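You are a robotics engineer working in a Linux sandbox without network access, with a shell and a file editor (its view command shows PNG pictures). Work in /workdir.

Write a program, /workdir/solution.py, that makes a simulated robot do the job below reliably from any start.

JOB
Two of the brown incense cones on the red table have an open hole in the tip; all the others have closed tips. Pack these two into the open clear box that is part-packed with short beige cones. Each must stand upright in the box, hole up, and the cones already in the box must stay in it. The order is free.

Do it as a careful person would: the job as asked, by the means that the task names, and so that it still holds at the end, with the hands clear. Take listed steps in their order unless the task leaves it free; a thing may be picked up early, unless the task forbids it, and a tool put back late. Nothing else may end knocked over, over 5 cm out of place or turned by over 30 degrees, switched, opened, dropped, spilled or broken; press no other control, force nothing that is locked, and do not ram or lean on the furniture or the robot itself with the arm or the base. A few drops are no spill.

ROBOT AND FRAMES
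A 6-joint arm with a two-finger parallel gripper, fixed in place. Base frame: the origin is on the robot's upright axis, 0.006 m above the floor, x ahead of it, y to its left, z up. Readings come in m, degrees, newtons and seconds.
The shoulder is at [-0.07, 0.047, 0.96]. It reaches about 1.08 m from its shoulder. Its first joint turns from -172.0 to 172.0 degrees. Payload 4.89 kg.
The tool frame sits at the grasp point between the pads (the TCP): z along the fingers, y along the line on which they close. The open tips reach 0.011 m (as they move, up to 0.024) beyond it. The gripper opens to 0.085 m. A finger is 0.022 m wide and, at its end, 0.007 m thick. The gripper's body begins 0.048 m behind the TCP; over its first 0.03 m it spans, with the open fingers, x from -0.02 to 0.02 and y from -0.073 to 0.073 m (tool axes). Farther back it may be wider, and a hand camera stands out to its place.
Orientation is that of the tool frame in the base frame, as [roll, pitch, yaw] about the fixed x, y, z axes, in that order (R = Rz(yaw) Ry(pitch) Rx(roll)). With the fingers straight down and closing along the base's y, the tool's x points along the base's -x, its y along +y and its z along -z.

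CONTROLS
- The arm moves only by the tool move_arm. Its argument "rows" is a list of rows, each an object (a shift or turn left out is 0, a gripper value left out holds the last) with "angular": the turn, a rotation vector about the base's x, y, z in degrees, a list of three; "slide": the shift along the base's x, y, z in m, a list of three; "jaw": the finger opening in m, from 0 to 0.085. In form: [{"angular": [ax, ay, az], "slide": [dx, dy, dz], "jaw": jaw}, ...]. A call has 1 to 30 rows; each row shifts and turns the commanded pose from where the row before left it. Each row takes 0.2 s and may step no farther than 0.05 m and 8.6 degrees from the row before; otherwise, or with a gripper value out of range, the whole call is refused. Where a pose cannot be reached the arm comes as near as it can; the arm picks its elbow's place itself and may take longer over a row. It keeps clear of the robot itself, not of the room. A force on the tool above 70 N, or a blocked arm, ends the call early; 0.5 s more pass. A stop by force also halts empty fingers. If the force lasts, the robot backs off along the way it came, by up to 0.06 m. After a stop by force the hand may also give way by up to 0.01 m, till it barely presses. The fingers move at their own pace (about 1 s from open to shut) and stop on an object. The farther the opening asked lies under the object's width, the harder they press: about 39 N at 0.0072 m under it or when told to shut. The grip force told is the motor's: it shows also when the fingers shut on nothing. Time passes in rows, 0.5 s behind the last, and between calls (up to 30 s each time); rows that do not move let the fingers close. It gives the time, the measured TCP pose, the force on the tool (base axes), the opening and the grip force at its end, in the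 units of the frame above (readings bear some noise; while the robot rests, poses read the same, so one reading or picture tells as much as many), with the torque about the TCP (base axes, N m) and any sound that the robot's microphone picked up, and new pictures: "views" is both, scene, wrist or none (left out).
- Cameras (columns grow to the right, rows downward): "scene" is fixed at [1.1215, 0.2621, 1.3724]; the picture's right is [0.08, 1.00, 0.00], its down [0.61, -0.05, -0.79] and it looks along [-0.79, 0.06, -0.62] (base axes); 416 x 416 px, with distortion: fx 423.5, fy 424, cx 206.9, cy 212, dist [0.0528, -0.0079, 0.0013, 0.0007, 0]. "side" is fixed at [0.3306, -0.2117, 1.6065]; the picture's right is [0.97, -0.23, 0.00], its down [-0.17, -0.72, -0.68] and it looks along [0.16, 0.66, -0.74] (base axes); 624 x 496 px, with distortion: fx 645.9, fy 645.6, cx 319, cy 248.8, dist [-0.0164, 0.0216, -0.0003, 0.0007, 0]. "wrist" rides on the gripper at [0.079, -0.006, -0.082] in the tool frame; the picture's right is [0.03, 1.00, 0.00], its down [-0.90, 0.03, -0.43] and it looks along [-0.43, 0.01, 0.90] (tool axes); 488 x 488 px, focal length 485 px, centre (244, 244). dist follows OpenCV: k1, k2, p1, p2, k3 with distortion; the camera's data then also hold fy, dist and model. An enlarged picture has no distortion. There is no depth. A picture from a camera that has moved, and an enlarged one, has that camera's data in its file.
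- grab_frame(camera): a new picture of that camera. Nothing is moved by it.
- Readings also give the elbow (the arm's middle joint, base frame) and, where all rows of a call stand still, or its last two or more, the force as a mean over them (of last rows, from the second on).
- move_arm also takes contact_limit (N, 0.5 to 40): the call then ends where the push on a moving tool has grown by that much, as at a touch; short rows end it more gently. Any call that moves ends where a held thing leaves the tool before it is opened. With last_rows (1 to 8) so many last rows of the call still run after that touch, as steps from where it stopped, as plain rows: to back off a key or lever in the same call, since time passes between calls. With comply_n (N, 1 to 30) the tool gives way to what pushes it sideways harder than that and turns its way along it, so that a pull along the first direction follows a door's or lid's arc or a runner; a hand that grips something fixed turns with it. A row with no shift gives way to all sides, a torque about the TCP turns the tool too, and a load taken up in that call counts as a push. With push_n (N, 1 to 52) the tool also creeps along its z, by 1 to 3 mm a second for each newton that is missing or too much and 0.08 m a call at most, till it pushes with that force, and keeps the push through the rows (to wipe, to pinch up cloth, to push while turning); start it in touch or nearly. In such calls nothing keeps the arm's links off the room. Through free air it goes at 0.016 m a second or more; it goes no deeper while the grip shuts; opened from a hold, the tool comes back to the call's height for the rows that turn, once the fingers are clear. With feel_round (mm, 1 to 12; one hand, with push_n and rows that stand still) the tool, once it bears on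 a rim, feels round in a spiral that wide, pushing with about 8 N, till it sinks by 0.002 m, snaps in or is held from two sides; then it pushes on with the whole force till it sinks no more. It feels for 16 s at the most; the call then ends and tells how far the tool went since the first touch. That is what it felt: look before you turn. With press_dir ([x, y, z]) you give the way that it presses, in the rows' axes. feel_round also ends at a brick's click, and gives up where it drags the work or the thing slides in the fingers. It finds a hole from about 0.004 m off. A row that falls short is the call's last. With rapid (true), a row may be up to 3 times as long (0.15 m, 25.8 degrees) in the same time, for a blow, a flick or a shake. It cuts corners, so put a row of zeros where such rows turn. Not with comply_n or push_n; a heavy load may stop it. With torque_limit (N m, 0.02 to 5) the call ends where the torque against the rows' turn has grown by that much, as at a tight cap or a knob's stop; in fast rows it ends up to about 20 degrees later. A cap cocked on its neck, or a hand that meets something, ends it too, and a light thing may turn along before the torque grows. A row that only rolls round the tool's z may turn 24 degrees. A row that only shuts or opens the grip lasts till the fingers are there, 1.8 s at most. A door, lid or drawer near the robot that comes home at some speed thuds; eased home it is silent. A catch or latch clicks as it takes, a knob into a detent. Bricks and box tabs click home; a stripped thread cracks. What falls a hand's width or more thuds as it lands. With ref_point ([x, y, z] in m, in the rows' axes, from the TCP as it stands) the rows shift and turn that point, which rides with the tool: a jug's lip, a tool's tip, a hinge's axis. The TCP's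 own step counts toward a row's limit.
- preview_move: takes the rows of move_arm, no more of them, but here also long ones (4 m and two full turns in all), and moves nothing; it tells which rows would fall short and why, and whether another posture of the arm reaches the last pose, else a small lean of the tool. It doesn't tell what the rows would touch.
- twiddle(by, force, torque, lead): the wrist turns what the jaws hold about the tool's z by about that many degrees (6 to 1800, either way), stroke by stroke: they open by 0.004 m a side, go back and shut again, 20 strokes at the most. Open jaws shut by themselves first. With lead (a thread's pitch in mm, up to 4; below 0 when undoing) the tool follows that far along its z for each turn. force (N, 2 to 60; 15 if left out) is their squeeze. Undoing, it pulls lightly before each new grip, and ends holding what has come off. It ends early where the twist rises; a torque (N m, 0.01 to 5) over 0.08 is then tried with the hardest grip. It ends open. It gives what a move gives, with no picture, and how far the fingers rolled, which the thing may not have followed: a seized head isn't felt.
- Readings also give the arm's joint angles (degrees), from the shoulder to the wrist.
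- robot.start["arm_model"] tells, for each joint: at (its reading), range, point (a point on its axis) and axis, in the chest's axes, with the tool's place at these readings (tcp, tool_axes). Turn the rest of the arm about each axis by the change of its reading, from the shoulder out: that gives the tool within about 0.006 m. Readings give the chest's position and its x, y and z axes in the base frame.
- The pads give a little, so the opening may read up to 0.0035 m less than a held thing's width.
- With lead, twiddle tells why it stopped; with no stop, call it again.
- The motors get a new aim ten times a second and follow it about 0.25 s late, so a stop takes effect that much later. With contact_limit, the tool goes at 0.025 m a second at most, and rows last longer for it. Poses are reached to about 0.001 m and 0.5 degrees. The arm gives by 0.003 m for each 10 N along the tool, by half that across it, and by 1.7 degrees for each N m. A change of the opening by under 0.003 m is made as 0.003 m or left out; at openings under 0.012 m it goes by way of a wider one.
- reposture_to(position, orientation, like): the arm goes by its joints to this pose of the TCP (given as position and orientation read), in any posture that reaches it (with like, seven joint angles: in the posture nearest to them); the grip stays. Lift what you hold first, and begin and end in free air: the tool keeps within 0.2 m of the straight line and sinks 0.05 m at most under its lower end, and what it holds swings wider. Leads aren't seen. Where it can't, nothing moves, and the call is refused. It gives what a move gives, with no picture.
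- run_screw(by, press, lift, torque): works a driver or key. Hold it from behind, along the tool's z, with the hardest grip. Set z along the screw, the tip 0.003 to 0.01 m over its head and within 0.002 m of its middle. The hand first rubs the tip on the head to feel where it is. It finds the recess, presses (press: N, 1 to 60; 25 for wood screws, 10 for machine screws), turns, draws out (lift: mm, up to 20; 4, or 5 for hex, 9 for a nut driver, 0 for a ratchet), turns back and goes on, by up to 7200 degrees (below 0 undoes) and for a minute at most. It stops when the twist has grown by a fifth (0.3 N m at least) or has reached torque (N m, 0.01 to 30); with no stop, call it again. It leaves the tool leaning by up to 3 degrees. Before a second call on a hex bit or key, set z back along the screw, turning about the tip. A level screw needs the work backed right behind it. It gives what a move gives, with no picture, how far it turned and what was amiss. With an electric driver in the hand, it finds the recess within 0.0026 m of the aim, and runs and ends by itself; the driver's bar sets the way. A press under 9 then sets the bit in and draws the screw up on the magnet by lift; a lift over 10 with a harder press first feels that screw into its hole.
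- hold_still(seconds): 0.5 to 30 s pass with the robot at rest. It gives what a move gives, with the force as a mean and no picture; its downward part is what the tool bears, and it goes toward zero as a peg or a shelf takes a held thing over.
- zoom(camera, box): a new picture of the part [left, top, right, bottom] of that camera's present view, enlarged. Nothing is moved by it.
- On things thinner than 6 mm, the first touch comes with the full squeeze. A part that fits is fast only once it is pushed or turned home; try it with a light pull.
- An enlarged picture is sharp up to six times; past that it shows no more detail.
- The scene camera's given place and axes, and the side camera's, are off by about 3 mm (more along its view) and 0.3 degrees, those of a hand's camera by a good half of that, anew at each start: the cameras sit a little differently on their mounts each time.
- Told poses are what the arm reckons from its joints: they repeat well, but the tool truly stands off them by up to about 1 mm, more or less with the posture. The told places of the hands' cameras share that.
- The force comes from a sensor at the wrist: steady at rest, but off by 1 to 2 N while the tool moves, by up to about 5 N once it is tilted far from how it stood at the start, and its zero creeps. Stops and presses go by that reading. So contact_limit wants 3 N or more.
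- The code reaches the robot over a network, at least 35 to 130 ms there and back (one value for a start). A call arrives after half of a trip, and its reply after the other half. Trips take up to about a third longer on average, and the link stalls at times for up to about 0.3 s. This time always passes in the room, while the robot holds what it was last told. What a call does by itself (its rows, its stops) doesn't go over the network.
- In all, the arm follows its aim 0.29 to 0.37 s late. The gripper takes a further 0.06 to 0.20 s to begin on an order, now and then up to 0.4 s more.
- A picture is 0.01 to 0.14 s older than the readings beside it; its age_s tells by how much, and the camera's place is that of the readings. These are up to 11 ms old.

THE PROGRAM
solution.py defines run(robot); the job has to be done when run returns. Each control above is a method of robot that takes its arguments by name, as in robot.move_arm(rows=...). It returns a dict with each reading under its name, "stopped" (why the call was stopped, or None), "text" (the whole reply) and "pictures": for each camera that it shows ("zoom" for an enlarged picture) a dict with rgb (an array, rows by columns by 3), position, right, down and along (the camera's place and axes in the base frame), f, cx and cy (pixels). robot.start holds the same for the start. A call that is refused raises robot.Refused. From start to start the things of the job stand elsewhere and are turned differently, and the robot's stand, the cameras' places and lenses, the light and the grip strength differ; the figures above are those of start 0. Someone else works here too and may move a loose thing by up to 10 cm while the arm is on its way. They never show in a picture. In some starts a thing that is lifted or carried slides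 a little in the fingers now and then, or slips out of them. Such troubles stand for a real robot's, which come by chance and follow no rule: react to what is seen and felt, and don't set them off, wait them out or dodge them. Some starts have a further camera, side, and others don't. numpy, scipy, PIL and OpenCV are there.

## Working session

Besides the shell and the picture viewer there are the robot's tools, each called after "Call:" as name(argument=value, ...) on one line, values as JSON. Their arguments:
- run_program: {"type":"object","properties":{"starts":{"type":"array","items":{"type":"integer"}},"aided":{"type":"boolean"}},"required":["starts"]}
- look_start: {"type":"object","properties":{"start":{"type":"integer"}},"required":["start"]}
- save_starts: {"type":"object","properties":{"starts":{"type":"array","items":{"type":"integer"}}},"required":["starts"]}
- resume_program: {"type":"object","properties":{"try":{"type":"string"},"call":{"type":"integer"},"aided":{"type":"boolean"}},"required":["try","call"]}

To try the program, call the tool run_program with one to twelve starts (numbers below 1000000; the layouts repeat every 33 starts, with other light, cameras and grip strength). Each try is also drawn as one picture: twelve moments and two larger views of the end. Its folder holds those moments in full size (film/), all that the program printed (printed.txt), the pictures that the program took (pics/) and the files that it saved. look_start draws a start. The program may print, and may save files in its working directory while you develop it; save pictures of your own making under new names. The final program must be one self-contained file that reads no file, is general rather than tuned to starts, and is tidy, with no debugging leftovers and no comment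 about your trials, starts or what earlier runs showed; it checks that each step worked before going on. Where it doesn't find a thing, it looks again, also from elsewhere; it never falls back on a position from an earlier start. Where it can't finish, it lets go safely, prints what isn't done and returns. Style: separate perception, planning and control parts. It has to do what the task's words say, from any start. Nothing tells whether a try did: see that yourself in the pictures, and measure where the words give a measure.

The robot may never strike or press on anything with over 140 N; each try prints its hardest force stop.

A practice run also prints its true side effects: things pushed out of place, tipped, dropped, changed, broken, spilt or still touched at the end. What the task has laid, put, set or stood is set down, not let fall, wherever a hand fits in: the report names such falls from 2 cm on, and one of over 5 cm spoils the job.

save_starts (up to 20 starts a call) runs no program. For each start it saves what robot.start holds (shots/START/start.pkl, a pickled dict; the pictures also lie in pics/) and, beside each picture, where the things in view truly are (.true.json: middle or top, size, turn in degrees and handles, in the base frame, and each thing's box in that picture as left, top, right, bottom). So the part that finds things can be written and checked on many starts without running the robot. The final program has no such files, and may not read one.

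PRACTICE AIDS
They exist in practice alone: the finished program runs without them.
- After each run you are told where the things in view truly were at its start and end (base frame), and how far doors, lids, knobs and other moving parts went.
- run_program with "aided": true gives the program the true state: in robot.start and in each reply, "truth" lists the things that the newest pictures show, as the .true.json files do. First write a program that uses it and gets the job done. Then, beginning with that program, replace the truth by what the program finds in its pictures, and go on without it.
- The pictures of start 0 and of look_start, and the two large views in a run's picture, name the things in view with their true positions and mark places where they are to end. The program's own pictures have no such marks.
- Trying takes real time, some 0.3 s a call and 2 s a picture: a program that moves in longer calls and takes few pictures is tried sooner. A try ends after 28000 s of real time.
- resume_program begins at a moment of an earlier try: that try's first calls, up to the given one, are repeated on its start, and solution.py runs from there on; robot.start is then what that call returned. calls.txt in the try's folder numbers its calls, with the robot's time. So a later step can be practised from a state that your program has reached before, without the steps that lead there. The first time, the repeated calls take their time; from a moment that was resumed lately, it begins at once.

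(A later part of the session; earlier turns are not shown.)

```bash
cd /workdir && sed -n 1,420p src/b_perception.py
```

```text
# --------------------------------------------------------------------------
# Perception
# --------------------------------------------------------------------------

UNSEEN, CLOTH, NAVY, TAN, GREY, PALE = range(6)


def log_chroma(rgb):
    """Redness and yellowness of each pixel, nearly free of shading."""
    logs = np.log(rgb + 6.0)
    return logs[..., 0] - logs[..., 1], logs[..., 1] - logs[..., 2]


def disc(diameter):
    size = 2 * int(diameter / 2) + 1
    return cv2.getStructuringElement(cv2.MORPH_ELLIPSE, (size, size))


def sample(image, pixels, outside=0.0):
    """Image values at (column, row) places; class pictures are not interpolated."""
    mode = cv2.INTER_NEAREST if image.dtype == np.uint8 else cv2.INTER_LINEAR
    places = np.clip(pixels, -9, 9999).astype(np.float32).reshape(len(pixels), -1, 2)
    values = cv2.remap(image, places, None, mode, borderValue=outside)
    return values.reshape(pixels.shape[:-1] + image.shape[2:])


class Calibration:
    """What is learnt about a camera in a run: its colour cast and its error on the mount."""

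    def __init__(self):
        self.white = np.array([-0.04, -0.03])
        self.mount = np.zeros(6)       # shift and turn, in the tool frame

    def balance(self, pictures):
        """Takes the colour cast from the cones, which make up most of what is yellowish."""
        rgb = np.concatenate([picture[::3, ::3].reshape(-1, 3) for picture in pictures])
        red, yellow = log_chroma(rgb[(rgb.max(axis=1) > 50) & (rgb.max(axis=1) < 245)])
        for _ in range(3):
            cones = (yellow - self.white[1] > 0.14) & (np.abs(red - self.white[0] - 0.16) < 0.15)
            if cones.sum() > 1000:
                self.white = np.array([np.median(red[cones]) - 0.145, np.percentile(yellow[cones], 25) - 0.205])


class View:
    """A picture with its camera and, for the hand's camera, the hand's pose, opening and load."""

    def __init__(self, picture, calibration, pose=None, opening=None, load=None):
        self.rgb = cv2.GaussianBlur(np.asarray(picture["rgb"], np.float32), (0, 0), 0.7)
        self.told_origin = np.array(picture["position"], float)
        self.told_axes = np.array([picture["right"], picture["down"], picture["along"]], float)
        self.focal = np.array([picture["f"], picture.get("fy", picture["f"])], float)
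        self.centre = np.array([picture["cx"], picture["cy"]], float)
        self.distortion = np.array(picture.get("dist", [0.0, 0.0]), float)[:2]
        self.calibration, self.pose = calibration, pose
        self.tool_axes = pose.axes if pose else np.eye(3)
        self.open_sight = self._sight_past_hand(opening, load)
        self._classes = (None, None)

    @property
    def origin(self):
        return self.told_origin + self.tool_axes @ self.calibration.mount[:3]

    @property
    def axes(self):
        return self.told_axes @ turn(self.tool_axes @ self.calibration.mount[3:]).T

    def project(self, points):
        local = (points - self.origin) @ self.axes.T
        flat = local[..., :2] / np.maximum(local[..., 2:], 1e-3)
        if self.distortion.any():
            square = np.minimum((flat ** 2).sum(axis=-1, keepdims=True), 1.0)
            flat = flat * (1 + self.distortion[0] * square + self.distortion[1] * square ** 2)
        return flat * self.focal + self.centre

    def on_plane(self, pixels, z):
        """Where the rays of these pixels meet a level plane."""
        flat = (np.asarray(pixels, float) - self.centre) / self.focal
        flat = flat / (1 + self.distortion[0] * (flat ** 2).sum(axis=-1, keepdims=True))
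        rays = flat @ self.axes[:2] + self.axes[2]
        return self.origin + rays * (z - self.origin[2]) / np.minimum(rays[..., 2:], -1e-3)

    def pixels_per_metre(self, z):
        return self.focal[0] / (self.origin[2] - z)

    def chroma(self):
        red, yellow = log_chroma(self.rgb)
        white = self.calibration.white.astype(np.float32)
        return red - white[0], yellow - white[1]

    @cached_property
    def shade(self):
        """The logarithm of each pixel's brightness."""
        return np.log(self.rgb[..., :2].mean(axis=2) + 8.0)

    @property
    def cloth_light(self):
        """How bright the cloth is in this picture."""
        cloth = self.rgb[self.chroma()[0] > 0.45]
        return float(np.median((cloth if len(cloth) > 500 else self.rgb).mean(axis=-1)))

    @property
    def classes(self):
        """Each pixel's material: red cloth, navy border or floor, tan cone, or something grey or pale."""
        white = tuple(self.calibration.white)
        if self._classes[0] != white:
            red, yellow = self.chroma()
            light, cloth_light = self.rgb.mean(axis=2), self.cloth_light
            classes = np.where(light < 1.1 * cloth_light, GREY, PALE).astype(np.uint8)
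            bluish = cv2.GaussianBlur(np.minimum(red, 0) + yellow, (0, 0), 1.5) < -0.05
            classes[bluish & (light < 0.95 * cloth_light)] = NAVY
            classes[red > 0.22] = CLOTH
            classes[(yellow > 0.13) & (red < 0.5)] = TAN
            classes[~self.open_sight] = UNSEEN
            self._classes = (white, classes)
        return self._classes[1]

    def classes_at(self, points):
        return sample(self.classes, self.project(points))

    def footprint(self, z, cell, widest=42.0):
        """A raster over the part of a level plane that is seen steeply enough."""
        rows, columns = self.rgb.shape[:2]
        corners = self.on_plane([[0, 0], [columns, 0], [0, rows], [columns, rows]], z)[:, :2]
        reach = (self.origin[2] - z) * np.tan(np.radians(widest))
        corners = np.clip(corners, self.origin[:2] - reach, self.origin[:2] + reach)
        return Grid(corners.min(axis=0) - 0.01, corners.max(axis=0) + 0.01, cell)

    def _sight_past_hand(self, opening, load):
        hidden = np.zeros(self.rgb.shape[:2], np.uint8)
        solids = [load.swollen(0.005).rings()] if load else []
        margin = 0.0025 if self.pose and opening > 0.05 else 0.001
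        for low, high in finger_blocks(opening) if self.pose else []:
            corners = np.array(list(product(*zip(np.array(low) - margin, np.array(high) + margin))))
            solids.append(self.pose.to_base(corners))
        for solid in solids:
            pixels = np.clip(self.project(solid), -20000, 20000)
            cv2.fillConvexPoly(hidden, cv2.convexHull(pixels.astype(np.int32)), 1)
        return hidden == 0


def find_holes(view, z, grid=None, least=0.25):
    """Dark spots ringed all round by a cone's colour, at tip height: (place, contrast), best first."""
    grid = grid or view.footprint(z, 0.0007)
    pixels = view.project(grid.points(z))
    light = sample(view.shade, pixels)
    classes = sample(view.classes, pixels)
    red, yellow = (cv2.GaussianBlur(sample(part, pixels), (0, 0), 0.001 / grid.cell) for part in view.chroma())
    tan_light = np.where(classes == TAN, light, np.float32(0))
    half = int(0.007 / grid.cell) + 1
    ring = []
    for spoke in direction(np.arange(0.0, 360.0, 22.5))[:, :2] / grid.cell:
        stroke = np.zeros((2 * half + 1, 2 * half + 1), np.uint8)
        ends = [tuple(int(round(v)) for v in half + spoke * radius) for radius in (0.003, 0.0065)]
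        ring.append(cv2.dilate(tan_light, cv2.line(stroke, *ends, 1)))
    contrast = np.partition(ring, 1, axis=0)[1] - cv2.GaussianBlur(light, (0, 0), 0.001 / grid.cell)
    contrast[(classes == UNSEEN) | (red - yellow > 0.3)] = 0.0      # cloth seen between cones
    return [(grid.point(index, z), float(contrast[index])) for index in grid.peaks(contrast, least, 0.008)]


def cone_outline(view, cone, count=48):
    """Even stations round a cone's silhouette: their weights on `cone.rings()`, and outward normals."""
    pixels = view.project(cone.rings())
    corners = cv2.convexHull(pixels.astype(np.float32), returnPoints=False)[:, 0]
    following = np.roll(corners, -1)
    sides = pixels[following] - pixels[corners]
    lengths = np.linalg.norm(sides, axis=1)
    ends = np.cumsum(lengths)
    stations = (np.arange(count) + 0.5) * ends[-1] / count
    side = np.searchsorted(ends, stations)
    rest = (ends[side] - stations) / lengths[side]
    weights = np.zeros((count, len(pixels)))
    weights[np.arange(count), corners[side]] = rest
    weights[np.arange(count), following[side]] = 1.0 - rest
    normals = unit(sides[side, ::-1] * [1.0, -1.0])
    outward = np.sign(((weights @ pixels - pixels.mean(axis=0)) * normals).sum(axis=1))
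    return weights, normals * outward[:, None]


def cone_likeness(view, cone):
    """From 0 to 1: how well a silhouette is filled with a cone's colour and stands out round about."""
    shares = []
    for shape in (cone.swollen(-0.002), cone.swollen(0.005)):
        classes = view.classes_at(cone_outline(view, shape)[0] @ shape.rings())
        shares.append(np.sum(classes == TAN) / max(np.sum(classes != UNSEEN), 12))
    return float(shares[0] * (1.0 - shares[1]))


def find_hollow_cones(view, table_height, grid=None):
    """Standing cones with a hole in the tip, as one picture tells them: (cone, merit), best first."""
    found = []
    for hole, contrast in find_holes(view, table_height + CONE_LENGTH - HOLE_DEPTH, grid, least=0.35):
        cone = Cone(at_height(hole, table_height), hole + HOLE_DEPTH * UP)
        found.append((cone, min(contrast, 1.3) * cone_likeness(view, cone)))
    return sorted((item for item in found if item[1] > 0.22), key=lambda item: -item[1])


def trace_cone(view, cone, reach):
    """Finds the edge of the cone's colour across each station of its outline."""
    weights, normals = cone_outline(view, cone)
    scale = view.focal[0] / ((cone.middle - view.origin) @ view.axes[2])
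    pitch, window = 0.0002, 8
    steps = int(reach / pitch) + window
    offsets = (np.arange(-steps, steps) + 0.5) * pitch * scale
    stations = view.project(weights @ cone.rings())
    strips = stations[:, None] + offsets[:, None] * normals[:, None]
    tan = sample((view.classes == TAN).astype(np.float32), strips)
    other = sample((~np.isin(view.classes, (TAN, UNSEEN))).astype(np.float32), strips)
    inside, outside = (np.lib.stride_tricks.sliding_window_view(part, window, axis=1).mean(axis=2)
                       for part in (tan, other))
    strength = inside[:, :-window] + outside[:, window:]
    shifts = offsets[window - 1:-window] + 0.5 * pitch * scale
    best = np.argmax(strength - 0.02 * np.abs(shifts) / (reach * scale), axis=1)
    clear = strength.max(axis=1) > 1.6
    edges = stations + shifts[best, None] * normals
    return weights[clear], edges[clear], normals[clear] / scale


def fit_cone(views, cone, expectation, holes=(), reaches=(0.005, 0.003, 0.002)):
    """Fits a cone to its silhouettes and to sightings (view, pixel) of its hole.

    `expectation` gives a cone's departures from what is known, in standard deviations.
    Returns the cone and the share of its outline that the pictures bear out.
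    """
    def shaped(millimetres):
        values = millimetres / 1000.0
        return Cone(values[:3], values[3:6], values[6], values[7], cone.plumb)

    def misses(trial, traces):
        rings = trial.rings()
        return np.concatenate([((view.project(weights @ rings) - edges) * normals).sum(axis=1)
                               for view, (weights, edges, normals) in zip(views, traces)])

    def residuals(millimetres, traces):
        trial = shaped(millimetres)
        off_hole = [(view.project(trial.hole) - pixel) / view.pixels_per_metre(trial.tip[2]) / 0.001
                    for view, pixel in holes]
        return np.concatenate([np.tanh(misses(trial, traces) / 0.002) * 2.0, expectation(trial), *off_hole])

    for reach in reaches:
        traces = [trace_cone(view, cone, reach) for view in views]
        start = 1000.0 * np.r_[cone.base, cone.tip, cone.base_radius, cone.tip_radius]
        change = least_squares(lambda step: residuals(start + step, traces), np.zeros(8), max_nfev=25).x
        cone = shaped(start + change)
    return cone, float(np.sum(np.abs(misses(cone, traces)) < 0.0012) / (48 * len(views)))


def usual_shape(cone):
    return np.array([(cone.base_radius - CONE_BASE_RADIUS) / 0.0007, (cone.tip_radius - CONE_TIP_RADIUS) / 0.0007,
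                     (cone.length - CONE_LENGTH) / 0.005])


def same_shape(cone, known):
    return np.array([cone.base_radius - known.base_radius, cone.tip_radius - known.tip_radius,
                     cone.length - known.length]) / 0.0003


def sight_hole(view, cone, within):
    """The pixel and the contrast of the hole near a cone's tip, or None."""
    for place, contrast in find_holes(view, cone.hole[2], Grid.around(cone.hole, within + 0.01, 0.0005), least=0.3):
        if level_distance(place, cone.hole) < within:
            return view.project(place), contrast
    return None


def measure_standing_cone(views, guess):
    """The cone, if several views agree on a hole at the tip of a standing cone there; else None."""
    def standing(cone):
        return np.r_[usual_shape(cone), (cone.tip - cone.base)[:2] / 0.002, (cone.base[2] - guess.base[2]) / 0.0005]

    sightings = [(view, *sighting) for view in views if (sighting := sight_hole(view, guess, 0.006))]
    if len(sightings) < 0.7 * len(views) or np.median([contrast for _, _, contrast in sightings]) < 0.5:
        return None
    holes = [(view, pixel) for view, pixel, _ in sightings]
    cone, support = fit_cone(views, guess, standing, holes)
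    off_hole = np.median([np.linalg.norm(view.project(cone.hole) - pixel) / view.pixels_per_metre(cone.hole[2])
                          for view, pixel in holes])
    if off_hole > 0.002 or support < 0.25 or abs(cone.length - CONE_LENGTH) > 0.009 or cone.slant > 30.0:
        return None
    return replace(cone, plumb=UP if cone.slant < ASKEW else cone.axis)


def confirm_cone(view, known):
    """The known cone, shifted to where a close view shows it; None if it is not there."""
    def unmoved(cone):
        shift = cone.middle - known.middle
        return np.r_[same_shape(cone, known), shift / [0.002, 0.002, 0.0002], (cone.axis - known.axis) / 0.01]

    cone, support = fit_cone([view], known, unmoved, reaches=(0.004, 0.002))
    core = cone.swollen(-0.003)
    classes = view.classes_at(cone_outline(view, core)[0] @ core.rings())
    filled = np.sum(classes == TAN) > 0.7 * np.sum(classes != UNSEEN)
    return (cone if support > 0.3 else known) if filled and support > 0.1 else None


def measure_held_cone(view, known, pinch):
    """The held cone, which may have slid or swung about the point where the pads pinch it."""
    depth = (known.tip - pinch) @ known.axis

    def pinched(cone):
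        slide = (cone.below_tip(depth) - known.below_tip(depth)) @ view.tool_axes
        return np.r_[same_shape(cone, known), slide / [0.0007, 0.0005, 0.002], (cone.axis - known.axis) / 0.03]

    cone, support = fit_cone([view], known, pinched, reaches=(0.007, 0.004, 0.002))
    return replace(cone, plumb=unit(known.plumb + cone.axis - known.axis)) if support > 0.15 else known


def tan_footprint(views, grid, z):
    """Where something tan may stand: seen as such, and in no view as open ground."""
    classes = np.array([view.classes_at(grid.points(z)) for view in views])
    covered = (classes == TAN).any(axis=0) & ~np.isin(classes, (CLOTH, NAVY, GREY)).any(axis=0)
    return cv2.morphologyEx(covered.astype(np.uint8), cv2.MORPH_OPEN, disc(0.005 / grid.cell)) > 0


def lying_cone(middle, toward_tip):
    half = CONE_LENGTH / 2 * direction(toward_tip) - (CONE_BASE_RADIUS - CONE_TIP_RADIUS) / 2 * UP
    return Cone(middle - half, middle + half)


def find_lying_cones(views, z, grid=None, least=0.3):
    """Cone shapes lying at a height, smooth along the flank and edged all round: (cone, merit), best first."""
    grid = grid or views[0].footprint(z, 0.0015, widest=38.0)
    slopes, foreign = [], []
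    for view in views:
        pixels = view.project(grid.points(z))
        tan = sample((view.classes == TAN).astype(np.float32), pixels)
        slopes.append([np.gradient(part, 1000.0 * grid.cell)[::-1] for part in (sample(view.shade, pixels), 0.5 * tan)])
        foreign.append(1.0 - tan)
    slopes = np.moveaxis(np.float32(slopes), 2, -1)
    pattern = Grid.around(np.zeros(2), 20.01 * grid.cell, grid.cell).points(0.0)
    angles, scores = np.arange(0.0, 360.0, 10.0), []
    for angle in angles:
        along, across, _ = np.moveaxis(pattern @ turn(angle * UP), 2, 0)
        past_end = np.abs(along) - 0.48 * CONE_LENGTH
        past_flank = np.abs(across) - np.interp(along / CONE_LENGTH, [-0.48, 0.48], [CONE_BASE_RADIUS, CONE_TIP_RADIUS]) - 0.0005
        lengthwise, crosswise = (np.abs(slopes @ np.float32(direction(angle + side)[:2])).max(axis=1) for side in (0.0, 90.0))
        parts = [(0.6, (np.abs(past_flank) < 0.0012) & (past_end < -0.001), (crosswise - lengthwise) / 0.08),
                 (0.4, (np.abs(past_end) < 0.0022) & (past_flank < -0.001), (lengthwise - 0.5 * crosswise) / 0.06),
                 (-1.2, (past_end < -0.004) & (past_flank < -0.002), np.maximum(lengthwise / 0.05 - 0.2, foreign))]
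        scores.append(0.3 + sum(cv2.filter2D(np.clip(signs, 0, 1).mean(axis=0), -1, np.float32(weight * zone / zone.sum()))
                                for weight, zone, signs in parts))
    score, best_angle = np.max(scores, axis=0), angles[np.argmax(scores, axis=0)]
    return [(lying_cone(grid.point(index, z), best_angle[index]), float(score[index]))
            for index in grid.peaks(score, least, 0.015)]


def measure_lying_cone(views, guess, table_height):
    return None


def measure_lead(views, lead, table_height):
    """The hollow cone that close views show at about a lead's place, or None."""
    if lead.lying:
        return measure_lying_cone(views, lying_cone(lead.middle, bearing(lead.axis), table_height), table_height)
    nearby = Grid.around(lead.tip, 0.03, 0.0006)
    sightings = [item for view in views for item in find_hollow_cones(view, table_height, nearby)
                 if level_distance(item[0].tip, lead.tip) < 0.018]
    return measure_standing_cone(views, max(sightings, key=lambda item: item[1])[0]) if sightings else None


def rim_lines(view, z):
    """How much each pixel stands out as part of a thin, whitish line."""
    blue = np.log(view.rgb[..., 1:].min(axis=2) + 8.0)
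    lines = cv2.morphologyEx(blue, cv2.MORPH_TOPHAT, disc(0.007 * view.pixels_per_metre(z)))
    return np.where(np.isin(view.classes, (UNSEEN, TAN)), np.float32(0), lines)


def find_boxes(view, z):
    """Rims that hold both cones and a clear sight of the cloth: (box, merit), best first."""
    grid = view.footprint(z, 0.0015, widest=50.0)
    points = grid.points(z)
    lines = np.clip(sample(rim_lines(view, z), view.project(points)) / 0.15 - 0.8, 0.0, 1.0)
    lines = cv2.GaussianBlur(cv2.dilate(lines, disc(3)), (0, 0), 0.7)
    half = int(0.08 / grid.cell)
    yaws = np.arange(-90.0, 90.0, 3.0)
    scores = []
    for yaw in yaws:
        outline = np.zeros((2 * half + 1, 2 * half + 1), np.float32)
        cells = np.rint(Box(np.zeros(3), yaw).rim()[0] / grid.cell).astype(int) + half
        outline[cells[:, 1], cells[:, 0]] = 1.0
        scores.append(cv2.filter2D(lines, -1, outline / outline.sum(), borderType=cv2.BORDER_CONSTANT))
    score, best_yaw = np.max(scores, axis=0), yaws[np.argmax(scores, axis=0)]
    found = []
    for index in grid.peaks(score, 0.55, 0.03):
        box = Box(grid.point(index, z), float(best_yaw[index]))
        inside = view.classes_at(points[box.beyond_floor(points) < 0.004])
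        cones, cloth = np.mean(inside == TAN), np.mean(inside == CLOTH)
        if cones > 0.12 and cloth > 0.12:
            found.append((box, float(score[index] + min(cloth, 0.3))))
    return sorted(found, key=lambda item: -item[1])


def trace_rim(view, lines, box, reach):
    """Finds the middle of the bright line across each station of the rim."""
    points, outward = box.rim()
    offsets = np.arange(-reach, reach + 1e-6, 0.0002)
    strips = view.project(points[:, None] + offsets[:, None] * outward[:, None])
    profiles = sample(lines, strips)
    crest = offsets[np.argmax(ndimage.gaussian_filter1d(profiles, 5.0, axis=1), axis=1)]
    near = np.abs(offsets - crest[:, None]) < 0.0035
    height = (profiles * near).max(axis=1, keepdims=True)
    weights = np.clip(profiles - 0.4 * height, 0.0, 0.3 * height) * near + 1e-9
    middles = (weights[..., None] * strips).sum(axis=1) / weights.sum(axis=1, keepdims=True)
    clear = (height[:, 0] > 0.15) & ~(near & np.isin(sample(view.classes, strips), (UNSEEN, TAN))).any(axis=1)
    tangents = view.project(points + 0.001 * np.cross(UP, outward)) - view.project(points)
    depths = (points - view.origin) @ view.axes[2]
    normals = unit(tangents[:, ::-1] * [1.0, -1.0]) * depths[:, None] / view.focal[0]
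    return clear, middles[clear], normals[clear]


def fit_box(views, box, calibrate=False):
    """Fits the box's place and turn to its rim; returns it with the share of the rim borne out in each view.

    With `calibrate`, views from several sides also settle its height and size and the camera's mount.
    """
    calibration = views[0].calibration
    lines = [rim_lines(view, box.centre[2]) for view in views]
    spreads = np.array([0.001] * 2 + [1.0, 0.001, 0.01] + [0.0025] * 3 + [0.2] * 3)

    def adopt(change, start, mount):
        step = np.pad(change, (0, len(spreads) - len(change))) * spreads
```

```bash
cd /workdir && sed -n 420,600p src/b_perception.py
```

```text
        step = np.pad(change, (0, len(spreads) - len(change))) * spreads
        calibration.mount = mount + step[5:]
        return Box(start.centre + step[[0, 1, 3]], start.yaw + step[2], start.scale + step[4])

    def misses(trial, traces):
        points = trial.rim()[0]
        return [((view.project(points[clear]) - middles) * normals).sum(axis=1)
                for view, (clear, middles, normals) in zip(views, traces)]

    def residuals(change, start, mount, traces):
        off_rim = np.concatenate(misses(adopt(change, start, mount), traces))
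        return np.r_[np.arcsinh(off_rim / 0.0007) * 0.7, calibration.mount / spreads[5:], 0.02 * change]

    for reach in (0.012, 0.008, 0.005, 0.005):
        traces = [trace_rim(view, line, box, reach) for view, line in zip(views, lines)]
        before = (box, calibration.mount)
        change = least_squares(residuals, np.zeros(11 if calibrate else 3), args=(*before, traces), max_nfev=20).x
        box = adopt(change, *before)
    return box, np.array([np.sum(np.abs(part) < 0.001) / 96 for part in misses(box, traces)])


def coarse_classes(view, scale):
    """The picture sorted into bulky things (PALE), cones (TAN) and open ground (CLOTH)."""
    classes, light = view.classes, view.rgb.mean(axis=2)
    tan = cv2.morphologyEx((classes == TAN).astype(np.uint8), cv2.MORPH_OPEN, disc(0.004 * scale))
    highlight = cv2.dilate(tan * light, np.ones_like(disc(0.03 * scale)))
    sheen = (classes == TAN) & (highlight < 0.7 * view.cloth_light)           # on black or clear things
    bulky = (np.isin(classes, (GREY, PALE)) | sheen).astype(np.uint8)
    bulky = cv2.morphologyEx(bulky, cv2.MORPH_CLOSE, disc(0.004 * scale))
    bulky = cv2.morphologyEx(bulky | (classes == UNSEEN), cv2.MORPH_OPEN, disc(0.012 * scale)) > 0
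    return np.select([classes == UNSEEN, bulky, classes == TAN], [UNSEEN, PALE, TAN], CLOTH).astype(np.uint8)


class Room:
    """What all the pictures so far tell about the table: its cloth, its edges and the tall things on it."""

    LAYERS = np.arange(0.025, TALL_THINGS, 0.01)

    def __init__(self, fixed_views):
        self.fixed_views, self.views = fixed_views, []
        self.rebuild(USUAL_TABLE_HEIGHT)

    def rebuild(self, table_height):
        self.height = table_height
        wide = Grid.around(np.zeros(2), 1.2, 0.01)
        cloth = wide.points(table_height)[self._largest(self._fixed_classes(wide, CLOTH))]
        if len(cloth) < 50:
            raise Unfinished("no red table is in sight")
        self.grid = Grid(np.maximum(cloth.min(axis=0) - 0.3, -1.2), np.minimum(cloth.max(axis=0) + 0.3, 1.2), 0.004)
        self.cells = self.grid.points(table_height)
        self.cloth_from_afar = self._fixed_classes(self.grid, CLOTH)
        self.watched = self._fixed_classes(self.grid, CLOTH, NAVY, TAN, GREY, PALE)
        self.seen, self.well_seen, self.cloth, self.navy = (np.zeros_like(self.watched) for _ in range(4))
        self.clear = ndimage.binary_erosion(self.cloth_from_afar, iterations=2)
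        self.carved, self.suspect = (np.zeros((len(self.LAYERS),) + self.seen.shape, bool) for _ in range(2))
        for view in self.views:
            self._enter(view)
        self._find_edges()

    def add(self, view):
        self.views.append(view)
        self._enter(view)
        self._find_edges()

    @property
    def once_bare(self):
        return self.cloth | self.navy

    @property
    def bare(self):
        """Where the latest view from above showed nothing on the cloth."""
        return ~ndimage.binary_opening(~self.clear)

    @property
    def surface(self):
        return self.on_table(self.cells) & (self.grid.distance_to(self.cloth | self.cloth_from_afar) < 0.08)

    def behind_front(self, points):
        return points @ direction(self.facing) - self.front

    def within_ends(self, points):
        """Distance inward from the table's ends as far as seen; a wall may stand at either."""
        across = points @ direction(self.facing + 90.0)
        return np.minimum(self.ends[1] - across, across - self.ends[0])

    def on_table(self, points):
        return (self.behind_front(points) > -0.005) & (self.within_ends(points) > 0.0)

    def tall_things(self, box):
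        """The stacks and tins, layer by layer: what looks like them and no view sees through, or was never seen."""
        solid = np.zeros_like(self.carved)
        for layer in range(len(self.LAYERS)):
            solid[layer] = ~self.carved[layer] & (self.suspect[layer] | solid[max(layer - 1, 0)])
        footed = solid[2] & (self.behind_front(self.cells) > 0.02) & self.on_table(self.cells)
        if box:
            footed &= box.beyond_floor(self.cells) > 0.016
        footed = cv2.morphologyEx(footed.astype(np.uint8), cv2.MORPH_OPEN, disc(0.024 / self.grid.cell)) > 0
        solid &= self.grid.distance_to(footed) < 0.05
        labels, _ = ndimage.label(solid, np.ones((3, 3, 3)))
        solid &= np.isin(labels, labels[2][footed])
        solid[:3] |= solid[3]
        unknown = ~self.seen & ~self.cloth_from_afar & (self.behind_front(self.cells) > 0.0)
        return solid | (ndimage.binary_opening(unknown, iterations=5) & ~self.carved)

    def low_things(self, box):
        """A coarse height map: all that is not bare cloth counts as high as a cone."""
        taken = ~self.bare | (box.beyond_floor(self.cells) < 0.016 if box else False)
        return LOW_THINGS * (taken & (self.behind_front(self.cells) > 0.0))

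    def low_things_near(self, grid, views, box, without=None, packed=()):
        """A fine height map from close views of the grid's middle, `without` a cone that is to be grasped."""
        points = grid.points(self.height)
        beyond = box.beyond_floor(points)
        covered = tan_footprint(views, grid, self.height + 0.004) & ((beyond < 0.002) | (beyond > 0.012))
        if without:
            rows, columns = grid.indices(without.swollen(0.004).rings())
            outline = cv2.convexHull(np.column_stack([columns, rows]).astype(np.int32))
            covered = cv2.fillConvexPoly(covered.astype(np.uint8), outline, 0)
            covered = cv2.morphologyEx(covered, cv2.MORPH_OPEN, disc(0.007 / grid.cell)) > 0
        fine = np.clip(SIDE_SLOPE * (0.0012 - grid.distance_to(covered)), 0.0,
                       np.where(beyond < 0.002, FLOOR_THICKNESS + PACKED_HEIGHT, LOW_THINGS))
        fine[(beyond > 0.0015) & (beyond < 0.012)] = RIM_HEIGHT + 0.0015
        for cone in packed:
            for depth in np.arange(-0.002, cone.length, 0.002):
                centre = cone.below_tip(depth)
                within = np.hypot(grid.x - centre[0], grid.y - centre[1]) < cone.radius(depth)
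                fine[within] = np.maximum(fine[within], centre[2] - self.height)
        close = np.linalg.norm(points - points.mean(axis=(0, 1)), axis=-1) < 0.09
        return np.where(close, fine, self.low_things(box)[self.grid.indices(points)])

    def _fixed_classes(self, grid, *wanted):
        return np.any([np.isin(view.classes_at(grid.points(self.height)), wanted) for view in self.fixed_views], axis=0)

    @staticmethod
    def _largest(mask):
        """The mask's largest patch, without specks and bridging narrow gaps."""
        mask = ndimage.binary_opening(mask)
        labels, _ = ndimage.label(ndimage.binary_dilation(mask, iterations=4))
        return mask & (labels == np.argmax(np.bincount(labels[mask], minlength=1)))

    def _enter(self, view):
        outline = view.footprint(self.height, 0.02, widest=55.0).points(0.0).reshape(-1, 3)
        rows, columns = self.grid.indices(np.vstack([outline, view.origin]))
        window = np.s_[rows.min():rows.max() + 1, columns.min():columns.max() + 1]
        cells = self.cells[window]
        ground = view.classes_at(cells)
        steep = unit(view.origin - cells)[..., 2] > np.cos(np.radians(33.0))
        self.seen[window] |= ground != UNSEEN
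        self.cloth[window] |= ground == CLOTH
        self.navy[window] |= ndimage.binary_opening(ground == NAVY)
        whole = (ground != UNSEEN) & (view.classes_at(cells + CONE_LENGTH * UP) != UNSEEN)
        self.well_seen[window] |= steep & ndimage.binary_erosion(whole, iterations=3)
        self.clear[window] = (ground == CLOTH) | np.where(steep & (ground != UNSEEN), ground == NAVY, self.clear[window])

        coarse = coarse_classes(view, view.pixels_per_metre(self.height))
        faces = np.append(self.LAYERS - 0.005, self.LAYERS[-1] + 0.005)
        met = [sample(coarse, view.project(cells + rise * UP)) for rise in faces]
        for layer, rise in enumerate(self.LAYERS):
            background = (CLOTH, TAN) if rise > LOW_THINGS else (CLOTH,)
            self.suspect[layer][window] |= (met[layer] == PALE) | (met[layer + 1] == PALE)
            self.carved[layer][window] |= np.isin(met[layer:layer + 2], background).all(axis=0)

    def _find_edges(self):
        cloth = self._largest(self.cloth | (self.cloth_from_afar & ~self.seen))
        points = self.cells[cloth]
        distances = np.hypot(points[:, 0], points[:, 1])
        near = points[distances < distances.min() + 0.2]
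        self.hub = near.mean(axis=0)
        facings = bearing(points[np.argmin(distances)]) + np.arange(-30.0, 30.0, 0.5)
        fronts = np.percentile(near @ direction(facings).T, 0.5, axis=0)
        best = np.argmin(direction(facings) @ self.hub - fronts)
        self.facing, self.front = float(facings[best]), float(fronts[best])
        border = self.navy & (self.grid.distance_to(cloth) < 0.07) & (self.behind_front(self.cells) > 0.02)
        across = np.sort(self.cells[cloth | border] @ direction(self.facing + 90.0))
        self.ends = across[10], across[-11]
```

```bash
cd /workdir && cat src/c_planning.py
```

```text
# --------------------------------------------------------------------------
# Planning
# --------------------------------------------------------------------------

LIFT = 0.068                   # takes a cone's base over the other cones and the rim
LOOK_HEIGHT = 0.30
SURVEY_HEIGHT = 0.40
WALL_GAP = 0.012               # the least that a wall stands off the table's end
ENOUGH_ROOM = 0.007            # more clearance than this is worth nothing
PAIR_SPACING = 0.024           # the tips of a short and a tall cone, with a finger tip between them


@dataclass(frozen=True, eq=False)
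class Grasp:
    pose: Pose
    opening: float             # on the way in
    depth: float               # of the pinch below the tip
    way_out: np.ndarray        # the shift from the pinch to where the hand hovers


def soft_least(*gaps):
    """The least of some clearances, made smooth so that the others count a little."""
    return -0.0007 * np.logaddexp.reduce(-np.array(np.broadcast_arrays(*gaps)) / 0.0007)


def lattice(low, high, pitch):
    """Points over the faces of a block."""
    lines = [np.linspace(a, b, int(np.ceil(abs(b - a) / pitch)) + 1) for a, b in zip(low, high)]
    points = np.array(list(product(*lines)))
    return points[(np.isclose(points, low) | np.isclose(points, high)).any(axis=1)]


class Body:
    """The robot's own measures: what the arm reaches, what room the hand takes and where its camera looks."""

    def __init__(self, start):
        model = start["arm_model"]
        points, axes = np.array(model["point"]), np.array(model["axis"])

        def off_axis(joint, point):
            return np.linalg.norm(np.cross(point - points[joint], axes[joint]))

        wrist = points[6] + (points[5] - points[6]) @ axes[6] * axes[6]
        self.shoulder = np.array(start["chest position"]) + at_height(points[0], points[1][2])
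        self.arm_length = off_axis(1, points[3]) + off_axis(3, points[4])
        self.side_step = (wrist - points[0]) @ axes[1]
        self.knuckle_length = off_axis(4, wrist)
        self.hand_length = np.linalg.norm(np.array(model["tcp"]) - wrist)

        pose, camera = Pose.from_reading(start, 0.0), start["pictures"]["wrist"]
        self.eye = (np.array(camera["position"]) - pose.point) @ pose.axes
        self.gaze = unit(np.array(camera["along"]) - 0.07 * np.array(camera["down"])) @ pose.axes
        self._shapes = {}

    def wrist(self, pose):
        """The angles of the first and last joints, and the place where the forearm ends."""
        x, y, z = pose.axes.T
        centre = pose.point - self.hand_length * z
        swing = self.ahead(centre)
        link = unit(np.cross(z, direction(swing + 90.0)))
        roll = wrap(bearing([-link @ x, link @ y]), swing - pose.heading)
        return swing, roll, centre - self.knuckle_length * link

    def reaches(self, pose, spare=0.012):
        swing, roll, knuckle = self.wrist(pose)
        left = direction(swing + 90.0)
        stretch = np.linalg.norm(knuckle - self.shoulder - self.side_step * left)
        return 0.22 < stretch < self.arm_length - spare and abs(roll) < 165.0 and abs(pose.axes[:, 2] @ left) < 0.85

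    def ahead(self, point):
        """The first joint's angle with the wrist over a point; at that heading the last joint is at its middle."""
        aside = self.side_step / max(level_distance(point, self.shoulder), abs(self.side_step))
        return bearing(point - self.shoulder) - np.degrees(np.arcsin(aside))

    def headings(self, point, step):
        """Headings all round, each counted the way that the wrist can turn to it."""
        return self.ahead(point) + np.arange(-180.0, 180.0, step)

    def hand(self, opening):
        """Balls (centres in the tool frame, radii) that hold the hand, with more to spare far from its tips."""
        key = round(opening, 3)
        if key not in self._shapes:
            x, y, z = self.eye
            blocks = finger_blocks(key) + [((-0.022, -0.04, -0.10), (0.022, 0.04, -0.048)),            # palm
                                           ((0.03, y - 0.024, z - 0.04), (x + 0.022, y + 0.024, z + 0.006)),  # camera
                                           ((-0.055, -0.018, -0.12), (-0.03, 0.018, -0.078))]          # connector
            skin = np.vstack([lattice(low, high, 0.004 if index < 4 else 0.012)
                              for index, (low, high) in enumerate(blocks)])
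            margins = np.interp(tip_reach(key) - skin[:, 2], [0.025, 0.08], [0.0, 0.006])
            core = np.outer(np.linspace(0.115, self.hand_length + 0.02, 7), -UP)
            self._shapes[key] = np.vstack([skin, core]), np.r_[margins, np.linspace(0.048, 0.062, 7)]
        return self._shapes[key]

    def balls(self, pose, opening, load=None):
        """The hand, the wrist and a held cone as balls in the base frame."""
        centres, radii = self.hand(opening)
        carried = load.rings() if load else np.zeros((0, 3))
        return (np.vstack([pose.to_base(centres), self.wrist(pose)[2], carried]),
                np.r_[radii, 0.07, np.full(len(carried), 0.004)])


class Obstacles:
    """The table, a wall at each of its ends, and the things on it as level slabs."""

    def __init__(self, room, box, grid, low_things):
        self.room, self.grid = room, grid
        cells = grid.points(room.height)
        heights = np.ceil(low_things / 0.002 - 1e-6) * 0.002
        rows, columns = room.grid.indices(cells)
        tall = room.tall_things(box)[:, rows, columns]
        slabs = [(room.behind_front(cells) > -0.02, -1.0, 0.0)]
        slabs += [(heights >= top, -1.0, top) for top in np.unique(heights[heights > 0])]
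        slabs += [(layer, rise - 0.007, rise + 0.007) for layer, rise in zip(tall, room.LAYERS)]
        masks, bottoms, tops = zip(*slabs)
        self.outlines = np.dstack([grid.distance_to(mask) for mask in masks])
        self.bottoms, self.tops = np.float32(bottoms), np.float32(tops)
        self.shadow = grid.distance_to((heights > 0) | tall.any(axis=0))
        self.from_tall = grid.distance_to(tall[room.LAYERS > 0.09].any(axis=0))

    @cached_property
    def fall_harm(self):
        """For each cell, how badly a fall there is likely to end: among other things or, worse, off the table."""
        def share_near(mask, scatter):
            return cv2.GaussianBlur(np.float32(mask), (0, 0), scatter / self.grid.cell)

        return share_near(~self.room.on_table(self.grid.points(0.0)), 0.035) + 0.5 * share_near(self.shadow < 0, 0.018)

    def floor_gaps(self, points):
        """Level distance to the nearest thing on or over the table."""
        return np.minimum(self.shadow[self.grid.indices(points)], self.room.within_ends(points) + WALL_GAP)

    def gaps(self, points):
        beside = self.outlines[self.grid.indices(points)]
        rise = np.float32(points[..., 2:] - self.room.height)
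        beyond = np.maximum(rise - self.tops, self.bottoms - rise)
        gaps = np.where((beside > 0) & (beyond > 0), np.sqrt(beside ** 2 + beyond ** 2), np.maximum(beside, beyond))
        return np.minimum(gaps.min(axis=-1), self.room.within_ends(points) + WALL_GAP)

    def clearance(self, centres, radii):
        return float(np.min(self.gaps(centres) - radii))


def standing_grasps(cone, headings):
    """Pinches near the tip, as (pose, cost); a tall cone is taken so high that the fingers clear a short one."""
    depth = float(np.interp(cone.length, [0.038, 0.043], [0.0135, 0.0095]))
    for tilt, heading in product(np.arange(-52.0, 53.0, 4.0), headings):
        ahead = tip_reach(2 * cone.radius(depth)) - 0.006 * np.cos(np.radians(tilt))
        askew = abs(cone.plumb @ direction(heading + 90.0))
        yield Pose.tilted(cone.below_tip(depth - 0.006), heading, tilt, ahead), 0.00015 * abs(tilt) + 0.02 * askew


def lying_grasps(cone, ahead, leans, rolls=(0,), skews=(0,), shifts=(0,)):
    """Pinches across a lying cone, as (pose, cost).

    The hand leans toward the tip, is rolled about the axis and skewed to it, and is shifted from the middle to the tip.
    """
    along = unit(at_height(cone.axis, 0.0))
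    corners = np.array(list(product((-PAD_HALF_WIDTH, PAD_HALF_WIDTH), (-0.018, 0.018), [tip_reach(0.02)])))
    for lean, roll, skew, way in product(leans, rolls, skews, (1.0, -1.0)):
        heading = wrap(bearing(way * along) + skew, ahead)
        axes = turn(roll * along) @ Pose.tilted(cone.middle, heading, way * lean).axes
        pose = Pose.from_axes(cone.middle - tip_reach(0.02) * axes[:, 2], axes, heading)
        pose = pose.shifted((cone.lowest + 0.003 - pose.to_base(corners)[:, 2].min()) * UP)
        cost = 0.00004 * abs(lean - leans[0]) + 0.0002 * abs(roll) + 0.00012 * abs(skew)
        for shift in shifts:
            yield pose.shifted(shift * along), cost + 0.2 * abs(shift - shifts[0])


def pinch_depth(cone, pose):
    """How far below the tip the pads meet the cone: at the thickest part that lies between them."""
    depths = np.arange(0.0, cone.length, 0.0005)
    local = (cone.below_tip(depths[:, None]) - pose.point) @ pose.axes
    return float(depths[(np.abs(local[:, 0]) <= PAD_HALF_WIDTH) & (local[:, 2] <= tip_reach(0.02))].max(initial=0.0))


def centred(cone, pose, depth):
    """The cone as closing fingers leave it: midway between them and, if it lies, swung into line."""
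    closing, pinch = pose.axes[:, 1], cone.below_tip(depth)
    if cone.lying:
        skew = wrap(2 * (bearing(closing) + 90.0 - bearing(cone.axis))) / 2
        cone = cone.carried(Pose(pinch, 0.0, np.zeros(3)), Pose(pinch, skew, np.zeros(3)))
    return cone.shifted((pose.point - pinch) @ closing * closing)


def righted(pose, cone):
    """The pose turned so that the held cone stands upright."""
    error = off_upright(cone.plumb)
    if error < 4.0:
        return pose
    return Pose.from_axes(pose.point, turn(error * unit(np.cross(cone.plumb, UP))) @ pose.axes, pose.heading)


class Planner:
    """Chooses poses and routes that the arm can reach and that keep clear of things."""

    def __init__(self, start, room):
        self.body, self.room = Body(start), room
        self.shunned = []              # grasp poses that have failed

    def table_obstacles(self, box):
        return Obstacles(self.room, box, self.room.grid, self.room.low_things(box))

    def obstacles_near(self, centre, radius, views, box, without=None, packed=()):
        grid = Grid.around(centre, radius, 0.001)
        return Obstacles(self.room, box, grid, self.room.low_things_near(grid, views, box, without, packed))

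    def survey_spot(self, near, visited):
        """The middle of the next patch of table worth a look, or None when all in reach has been seen."""
        room, grid = self.room, self.room.grid
        in_reach = np.hypot(grid.x - self.body.shoulder[0], grid.y - self.body.shoulder[1])
        wanted = room.surface & ~room.well_seen & (in_reach < 1.0)
        for spot in visited:
            wanted &= np.hypot(grid.x - spot[0], grid.y - spot[1]) > 0.10
        weights = np.float32(ndimage.binary_opening(wanted, iterations=2) * np.where(room.watched, 1.0, 0.3))
        area = cv2.GaussianBlur(weights, (0, 0), 0.08 / grid.cell) * room.surface * (in_reach < 0.92)
        for spot in visited:
            area *= np.hypot(grid.x - spot[0], grid.y - spot[1]) > 0.06
        worth = np.where(area > 0.015, area, 0.0) / (0.25 + np.hypot(grid.x - near[0], grid.y - near[1])) ** 1.5
        return grid.point(np.unravel_index(np.argmax(worth), worth.shape), room.height) if worth.any() else None

    def look(self, target, eye, heading):
        """A pose over everything on the table that shows `target` from about `eye`, near the given heading."""
        inward = at_height(self.room.hub, eye[2]) - eye
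        for retreat in np.arange(0.0, np.linalg.norm(inward) + 0.02, 0.02):
            place = eye + retreat * unit(inward + 1e-9)
            poses = [self._aimed(target, place, candidate) for candidate in self.body.headings(place, 15.0)]
            for pose in sorted(poses, key=lambda p: abs(p.heading - heading) + 0.03 * (p.lean @ p.lean)):
                centres, radii = self.body.balls(pose, FULL_OPENING)
                pose = pose.shifted(max(self.room.height + TALL_THINGS + 0.01 - (centres[:, 2] - radii).min(), 0) * UP)
                if self.body.reaches(pose, 0.02) and (self.room.within_ends(centres) - radii).min() > 0.005:
                    return pose
        raise Setback("no pose gives a view of that place")

    def _aimed(self, target, eye, heading):
        gaze, wanted = Pose(eye, heading, np.zeros(3)).axes @ self.body.gaze, unit(target - eye)
        hinge = unit(np.cross(UP, wanted - gaze) + [1e-9, 0.0, 0.0])
        angle = bearing([gaze @ wanted - (gaze @ hinge) ** 2, np.cross(gaze, wanted) @ hinge])
        pose = Pose(eye, heading, (angle - np.clip(angle, -5.0, 5.0)) * hinge)
        return pose.shifted(-pose.axes @ self.body.eye)

    def route(self, obstacles, start, end, opening, load=None):
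        """The shortest of some routes by two way points, raised or drawn toward the table's middle, that is clear."""
        def room_at(pose):
            return obstacles.clearance(*self.body.balls(pose, opening, load and load.carried(start, pose)))

        def passable(first, second):
            count = int(np.ceil(first.effort(second) / 0.015))
            poses = [first.toward(second, (step + 1) / count) for step in range(count)]
            return all(self.body.reaches(pose, 0.006) and room_at(pose) >= needed for pose in poses)

        def way_points(pose, other):
            inward = unit(at_height(self.room.hub - pose.point, 0.0) + 1e-9)
            rises = {0.0, 0.04, 0.08, 0.13, max(other.point[2] - pose.point[2], 0.0)}
            shifted = (pose.shifted(rise * UP + back * inward) for rise, back in product(rises, (0.0, 0.06, 0.14)))
            return [point for point in shifted if passable(pose, point)]

        def length(pair):
            return start.effort(pair[0]) + np.linalg.norm(pair[1].point - pair[0].point) + end.effort(pair[1])

        for wish in (0.012, 0.004):
            needed = min(wish, room_at(start) - 0.002, room_at(end) - 0.002)
            if passable(start, end):
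                return [end]
            for pair in sorted(product(way_points(start, end), way_points(end, start)), key=length):
                if passable(*pair):
                    return [*pair, end]
        raise Setback("no clear route leads there")

    def carrying_route(self, obstacles, start, end, opening, load):
        """A route that keeps the held cone over bare cloth as far as it can."""
        grid, ends = obstacles.grid, np.array([load.middle, load.carried(start, end).middle])
        spots = self.room.cells[::7, ::7].reshape(-1, 3)
        between = np.linalg.norm(spots[:, None] - ends, axis=2).sum(axis=1) < level_distance(*ends) + 0.3
        spots = np.vstack([ends, spots[between & (obstacles.floor_gaps(spots) > 0) & self.room.on_table(spots)]])
        toll = 0.08 + obstacles.fall_harm + (obstacles.from_tall < 0.08)
        legs = (spots - spots[:, None]) * [1.0, 1.0, 0.0]
        lengths = np.linalg.norm(legs, axis=2)
        tolls = np.mean([toll[grid.indices(spots[:, None] + share * legs)] for share in np.linspace(0, 1, 24)], axis=0)
        onward = dijkstra(lengths * tolls + 0.004, indices=1, return_predecessors=True)[1]
        chain = [0]
        while chain[-1] != 1:
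            chain.append(onward[chain[-1]])
        covered = np.cumsum(lengths[chain[:-1], chain[1:]])
        stops = [start]
        for spot, share in zip(spots[chain[1:-1]], covered / (covered[-1] + 1e-9)):
            pose = start.toward(end, share)
            pose = pose.shifted(at_height(spot - load.carried(start, pose).middle, 0.0))
            room = obstacles.clearance(*self.body.balls(pose, opening, load.carried(start, pose)))
            if self.body.reaches(pose) and room > 0.008:
                stops.append(pose)
        try:
            return [pose for first, second in zip(stops, stops[1:] + [end])
                    for pose in self.route(obstacles, first, second, opening, load.carried(start, first))]
        except Setback:
            return self.route(obstacles, start, end, opening, load)

    def upright_grasps(self, cone, obstacles, overlap):
        return self._fitting(cone, obstacles, overlap, standing_grasps(cone, self.body.headings(cone.middle, 7.5)))

    def raising_grasps(self, cone, obstacles, overlap):
        """Grasps of a lying cone that lean so far that it can be stood up."""
        return self._fitting(cone, obstacles, overlap, lying_grasps(
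            cone, self.body.ahead(cone.middle), (52, 47, 58, 64), skews=(-10, 0, 10), shifts=(0.0, 0.005, 0.01)))

    def fetching_grasps(self, cone, obstacles, overlap):
        """Grasps of a lying cone from any side at which a pad's edge crosses it steeply enough to hold."""
        return self._fitting(cone, obstacles, overlap, lying_grasps(
            cone, self.body.ahead(cone.middle), (0, 16, -14, -28, -42), rolls=(-14, -7, 0, 7, 14),
            skews=range(-36, 37, 12), shifts=(0.006, 0.0, 0.013, 0.02)))

    def _fitting(self, cone, obstacles, overlap, candidates):
        """Those of the (pose, cost) candidates that the arm reaches and that have room, as grasps, best first.

        The map and the hand's margins both overstate, so they may overlap by as much as `overlap`.
        """
        def room_for(grasp):
            stations = [share * grasp.way_out for share in (0.0, 0.3, 0.65, 1.0)]
            return min(min(self._room_to_work(obstacles, grasp.pose.shifted(shift), grasp.opening) for shift in stations),
                       min(obstacles.clearance(cone.rings() + shift, -0.004) for shift in stations[1:]))

        found, best = [], -1.0
        costed = [(pose, cost + 8e-6 * abs(pose.heading - bearing(cone.middle))) for pose, cost in candidates]
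        for pose, cost in sorted(costed, key=lambda item: item[1]):
            if ENOUGH_ROOM - cost < best - (0.004 if cone.lying else 0.0005):
                break
            depth = pinch_depth(cone, pose)
            across = abs(cone.axis @ pose.axes[:, 1]) if cone.lying else 0.0
            span = 2 * (cone.radius(depth) + PAD_HALF_WIDTH * across) / np.sqrt(1.0 - across ** 2)
            if depth < 0.008 or not self.body.reaches(pose) or self._room_to_work(obstacles, pose, span) < -overlap:
                continue
            if any(level_distance(pose.point, bad.point) < 0.005 and pose.effort(bad) < 0.055 for bad in self.shunned):
                continue
            backward = unit(0.3 * UP - pose.axes[:, 2])
            for (play, narrow), (way_out, slanted) in product(((0.016, 0.0), (0.008, 0.003)),
                                                              ((LIFT * UP, 0.0), (LIFT * backward / backward[2], 0.0005))):
                grasp = Grasp(pose, span + play, depth, way_out)
                if self.body.reaches(pose.shifted(way_out)) and (room := room_for(grasp)) > -overlap:
                    merit = min(room, ENOUGH_ROOM) + 0.03 * room + 2 * min(room - 0.002, 0.0) - cost - narrow - slanted
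                    found.append((merit, grasp))
                    best = max(best, merit)
        return [grasp for _, grasp in sorted(found, key=lambda item: -item[0])]

    def _room_to_work(self, obstacles, pose, opening):
        """The hand's clearance, not counting that its tips come close to the table."""
        centres, radii = self.body.balls(pose, opening)
        centres[radii == 0, 2] = np.maximum(centres[radii == 0, 2], self.room.height + ENOUGH_ROOM)
        return obstacles.clearance(centres, radii)

    def check_pose(self, obstacles, near, opening, load):
        """A pose close to `near`, turned alike, in which the camera has bare cloth behind the held cone."""
        room, grid = self.room, self.room.grid
        eye = near.to_base(self.body.eye)
        backdrops = [eye + (point - eye) * (eye[2] - room.height) / max(eye[2] - point[2], 0.02)
                     for point in (load.base, load.middle)]
        shifts = Grid.around(np.zeros(2), 0.16, 0.01).points(0.0).reshape(-1, 3)
        plain = grid.depth_inside(room.bare)
        worth = np.min([np.minimum(plain[grid.indices(point + shifts)], 0.03) for point in backdrops], axis=0)
        worth += np.minimum(room.behind_front(load.base + shifts) - 0.06, 0.0) - 0.08 * np.linalg.norm(shifts, axis=1)
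        for shift in shifts[np.argsort(-worth)[:40]]:
            pose = near.shifted(shift)
            if self.body.reaches(pose) and obstacles.clearance(*self.body.balls(pose, opening, load.shifted(shift))) > 0.008:
                return pose
        return near

    def slot(self, box, obstacles, pose, cone, opening, follower=None):
        """The pose that stands the held cone in the box, leaving room for a `follower`, and its clearance."""
        spots = Grid.around(box.centre, 0.07, 0.001).points(box.floor_height)
        base_room = obstacles.floor_gaps(spots) - cone.base_radius
        free = (box.beyond_floor(spots) < 0) & (base_room > -0.001)
        spots, base_room = spots[free], base_room[free]
        if not len(spots):
            raise Setback("no free place shows in the box")
        if follower:
            pinch = min(standing_grasps(follower, [0.0]), key=lambda item: item[1])[0]
            ways = self._ways_into_box(box, obstacles, spots, pinch, follower, opening)
            later = soft_least(np.max([room for _, room in ways], axis=0), base_room)
            spacing = PAIR_SPACING + np.clip(cone.length - follower.length + 0.004, 0.0, 0.006)
        choices = []
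        for turned, room in self._ways_into_box(box, obstacles, spots, pose, cone, opening):
            room = worth = soft_least(room, base_room)
            if follower:
                tips = spots + at_height(cone.carried(pose, turned).tip, 0.0)
                for_finger = np.linalg.norm(tips[:, None] - spots, axis=2) - spacing
                for_base = np.linalg.norm(spots[:, None] - spots, axis=2) - 2 * cone.base_radius
                worth = soft_least(room[:, None], later, for_finger, for_base).max(axis=1)
            best = np.argmax(worth)
            choices.append((worth[best], turned.shifted(spots[best]), float(room[best])))
        return max(choices, key=lambda choice: choice[0])[1:]

    def _ways_into_box(self, box, obstacles, spots, pose, cone, opening):
        """Poses about a spot with the fingers closing along the box, each with the fingers' clearance at all spots."""
        centres, radii = self.body.hand(opening)
        upright, ahead = righted(pose, cone), self.body.ahead(box.centre)
        ways = []
        for side, skew in product((90.0, -90.0), np.arange(-24.0, 25.0, 8.0)):
            turned = upright.headed(wrap(box.yaw + side + skew, ahead))
            turned = turned.shifted(-cone.carried(pose, turned).base)
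            if self.body.reaches(turned.shifted(box.centre + LIFT * UP)):
                points = turned.to_base(centres)
                low = points[:, 2] - radii < max(LOW_THINGS + ENOUGH_ROOM, points[:, 2].min() + 0.001)
                room = (obstacles.gaps(spots[:, None] + points[low]) - radii[low]).min(axis=1)
                cost = 2e-5 * abs(skew) + 4e-6 * abs(turned.heading - pose.heading)
                ways.append((turned, np.minimum(room, ENOUGH_ROOM) - cost))
        if not ways:
            raise Setback("the box is out of reach")
        return ways

    def rest(self, obstacles, pose, cone, opening, standing=True):
        """A pose that stands the held cone on bare cloth, or lays it so that it can be raised; None if none is free."""
        def fits(candidate):
            return (self.body.reaches(candidate, 0.03) and self.body.reaches(candidate.shifted(LIFT * UP))
                    and self._room_to_work(obstacles, candidate, opening) > needed)

        room = self.room
        spots = room.cells[::4, ::4].reshape(-1, 3)
        margin = np.minimum(obstacles.floor_gaps(spots), room.behind_front(spots) - 0.02)
        spots, margin = spots[margin > 0.024], margin[margin > 0.024]
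        unhandy = np.maximum(np.linalg.norm(spots - room.hub, axis=1) - 0.22, 0.0)
        worth = (0.3 * np.minimum(margin, 0.05) - 0.15 * obstacles.fall_harm[room.grid.indices(spots)]
                 - 0.06 * np.linalg.norm(spots - cone.middle, axis=1) - 0.3 * unhandy)
        held = righted(pose, cone) if standing else pose
        liked = pose.heading if standing else pose.heading + wrap(room.facing + 180.0 - bearing(cone.axis))
        for needed, spot in product((0.005, -0.005), spots[np.argsort(-worth)[:40]]):
            for heading in sorted(self.body.headings(spot, 15.0), key=lambda h: abs(h - liked)):
                turned = held.headed(heading)
                moved = cone.carried(pose, turned)
                shift = spot - (moved.base if standing else at_height(moved.middle, moved.lowest))
                later = [] if standing else lying_grasps(moved.shifted(shift), self.body.ahead(spot), [52])
                if fits(turned.shifted(shift)) and (standing or any(fits(grasp) for grasp, _ in later)):
                    return turned.shifted(shift)
        return None
```

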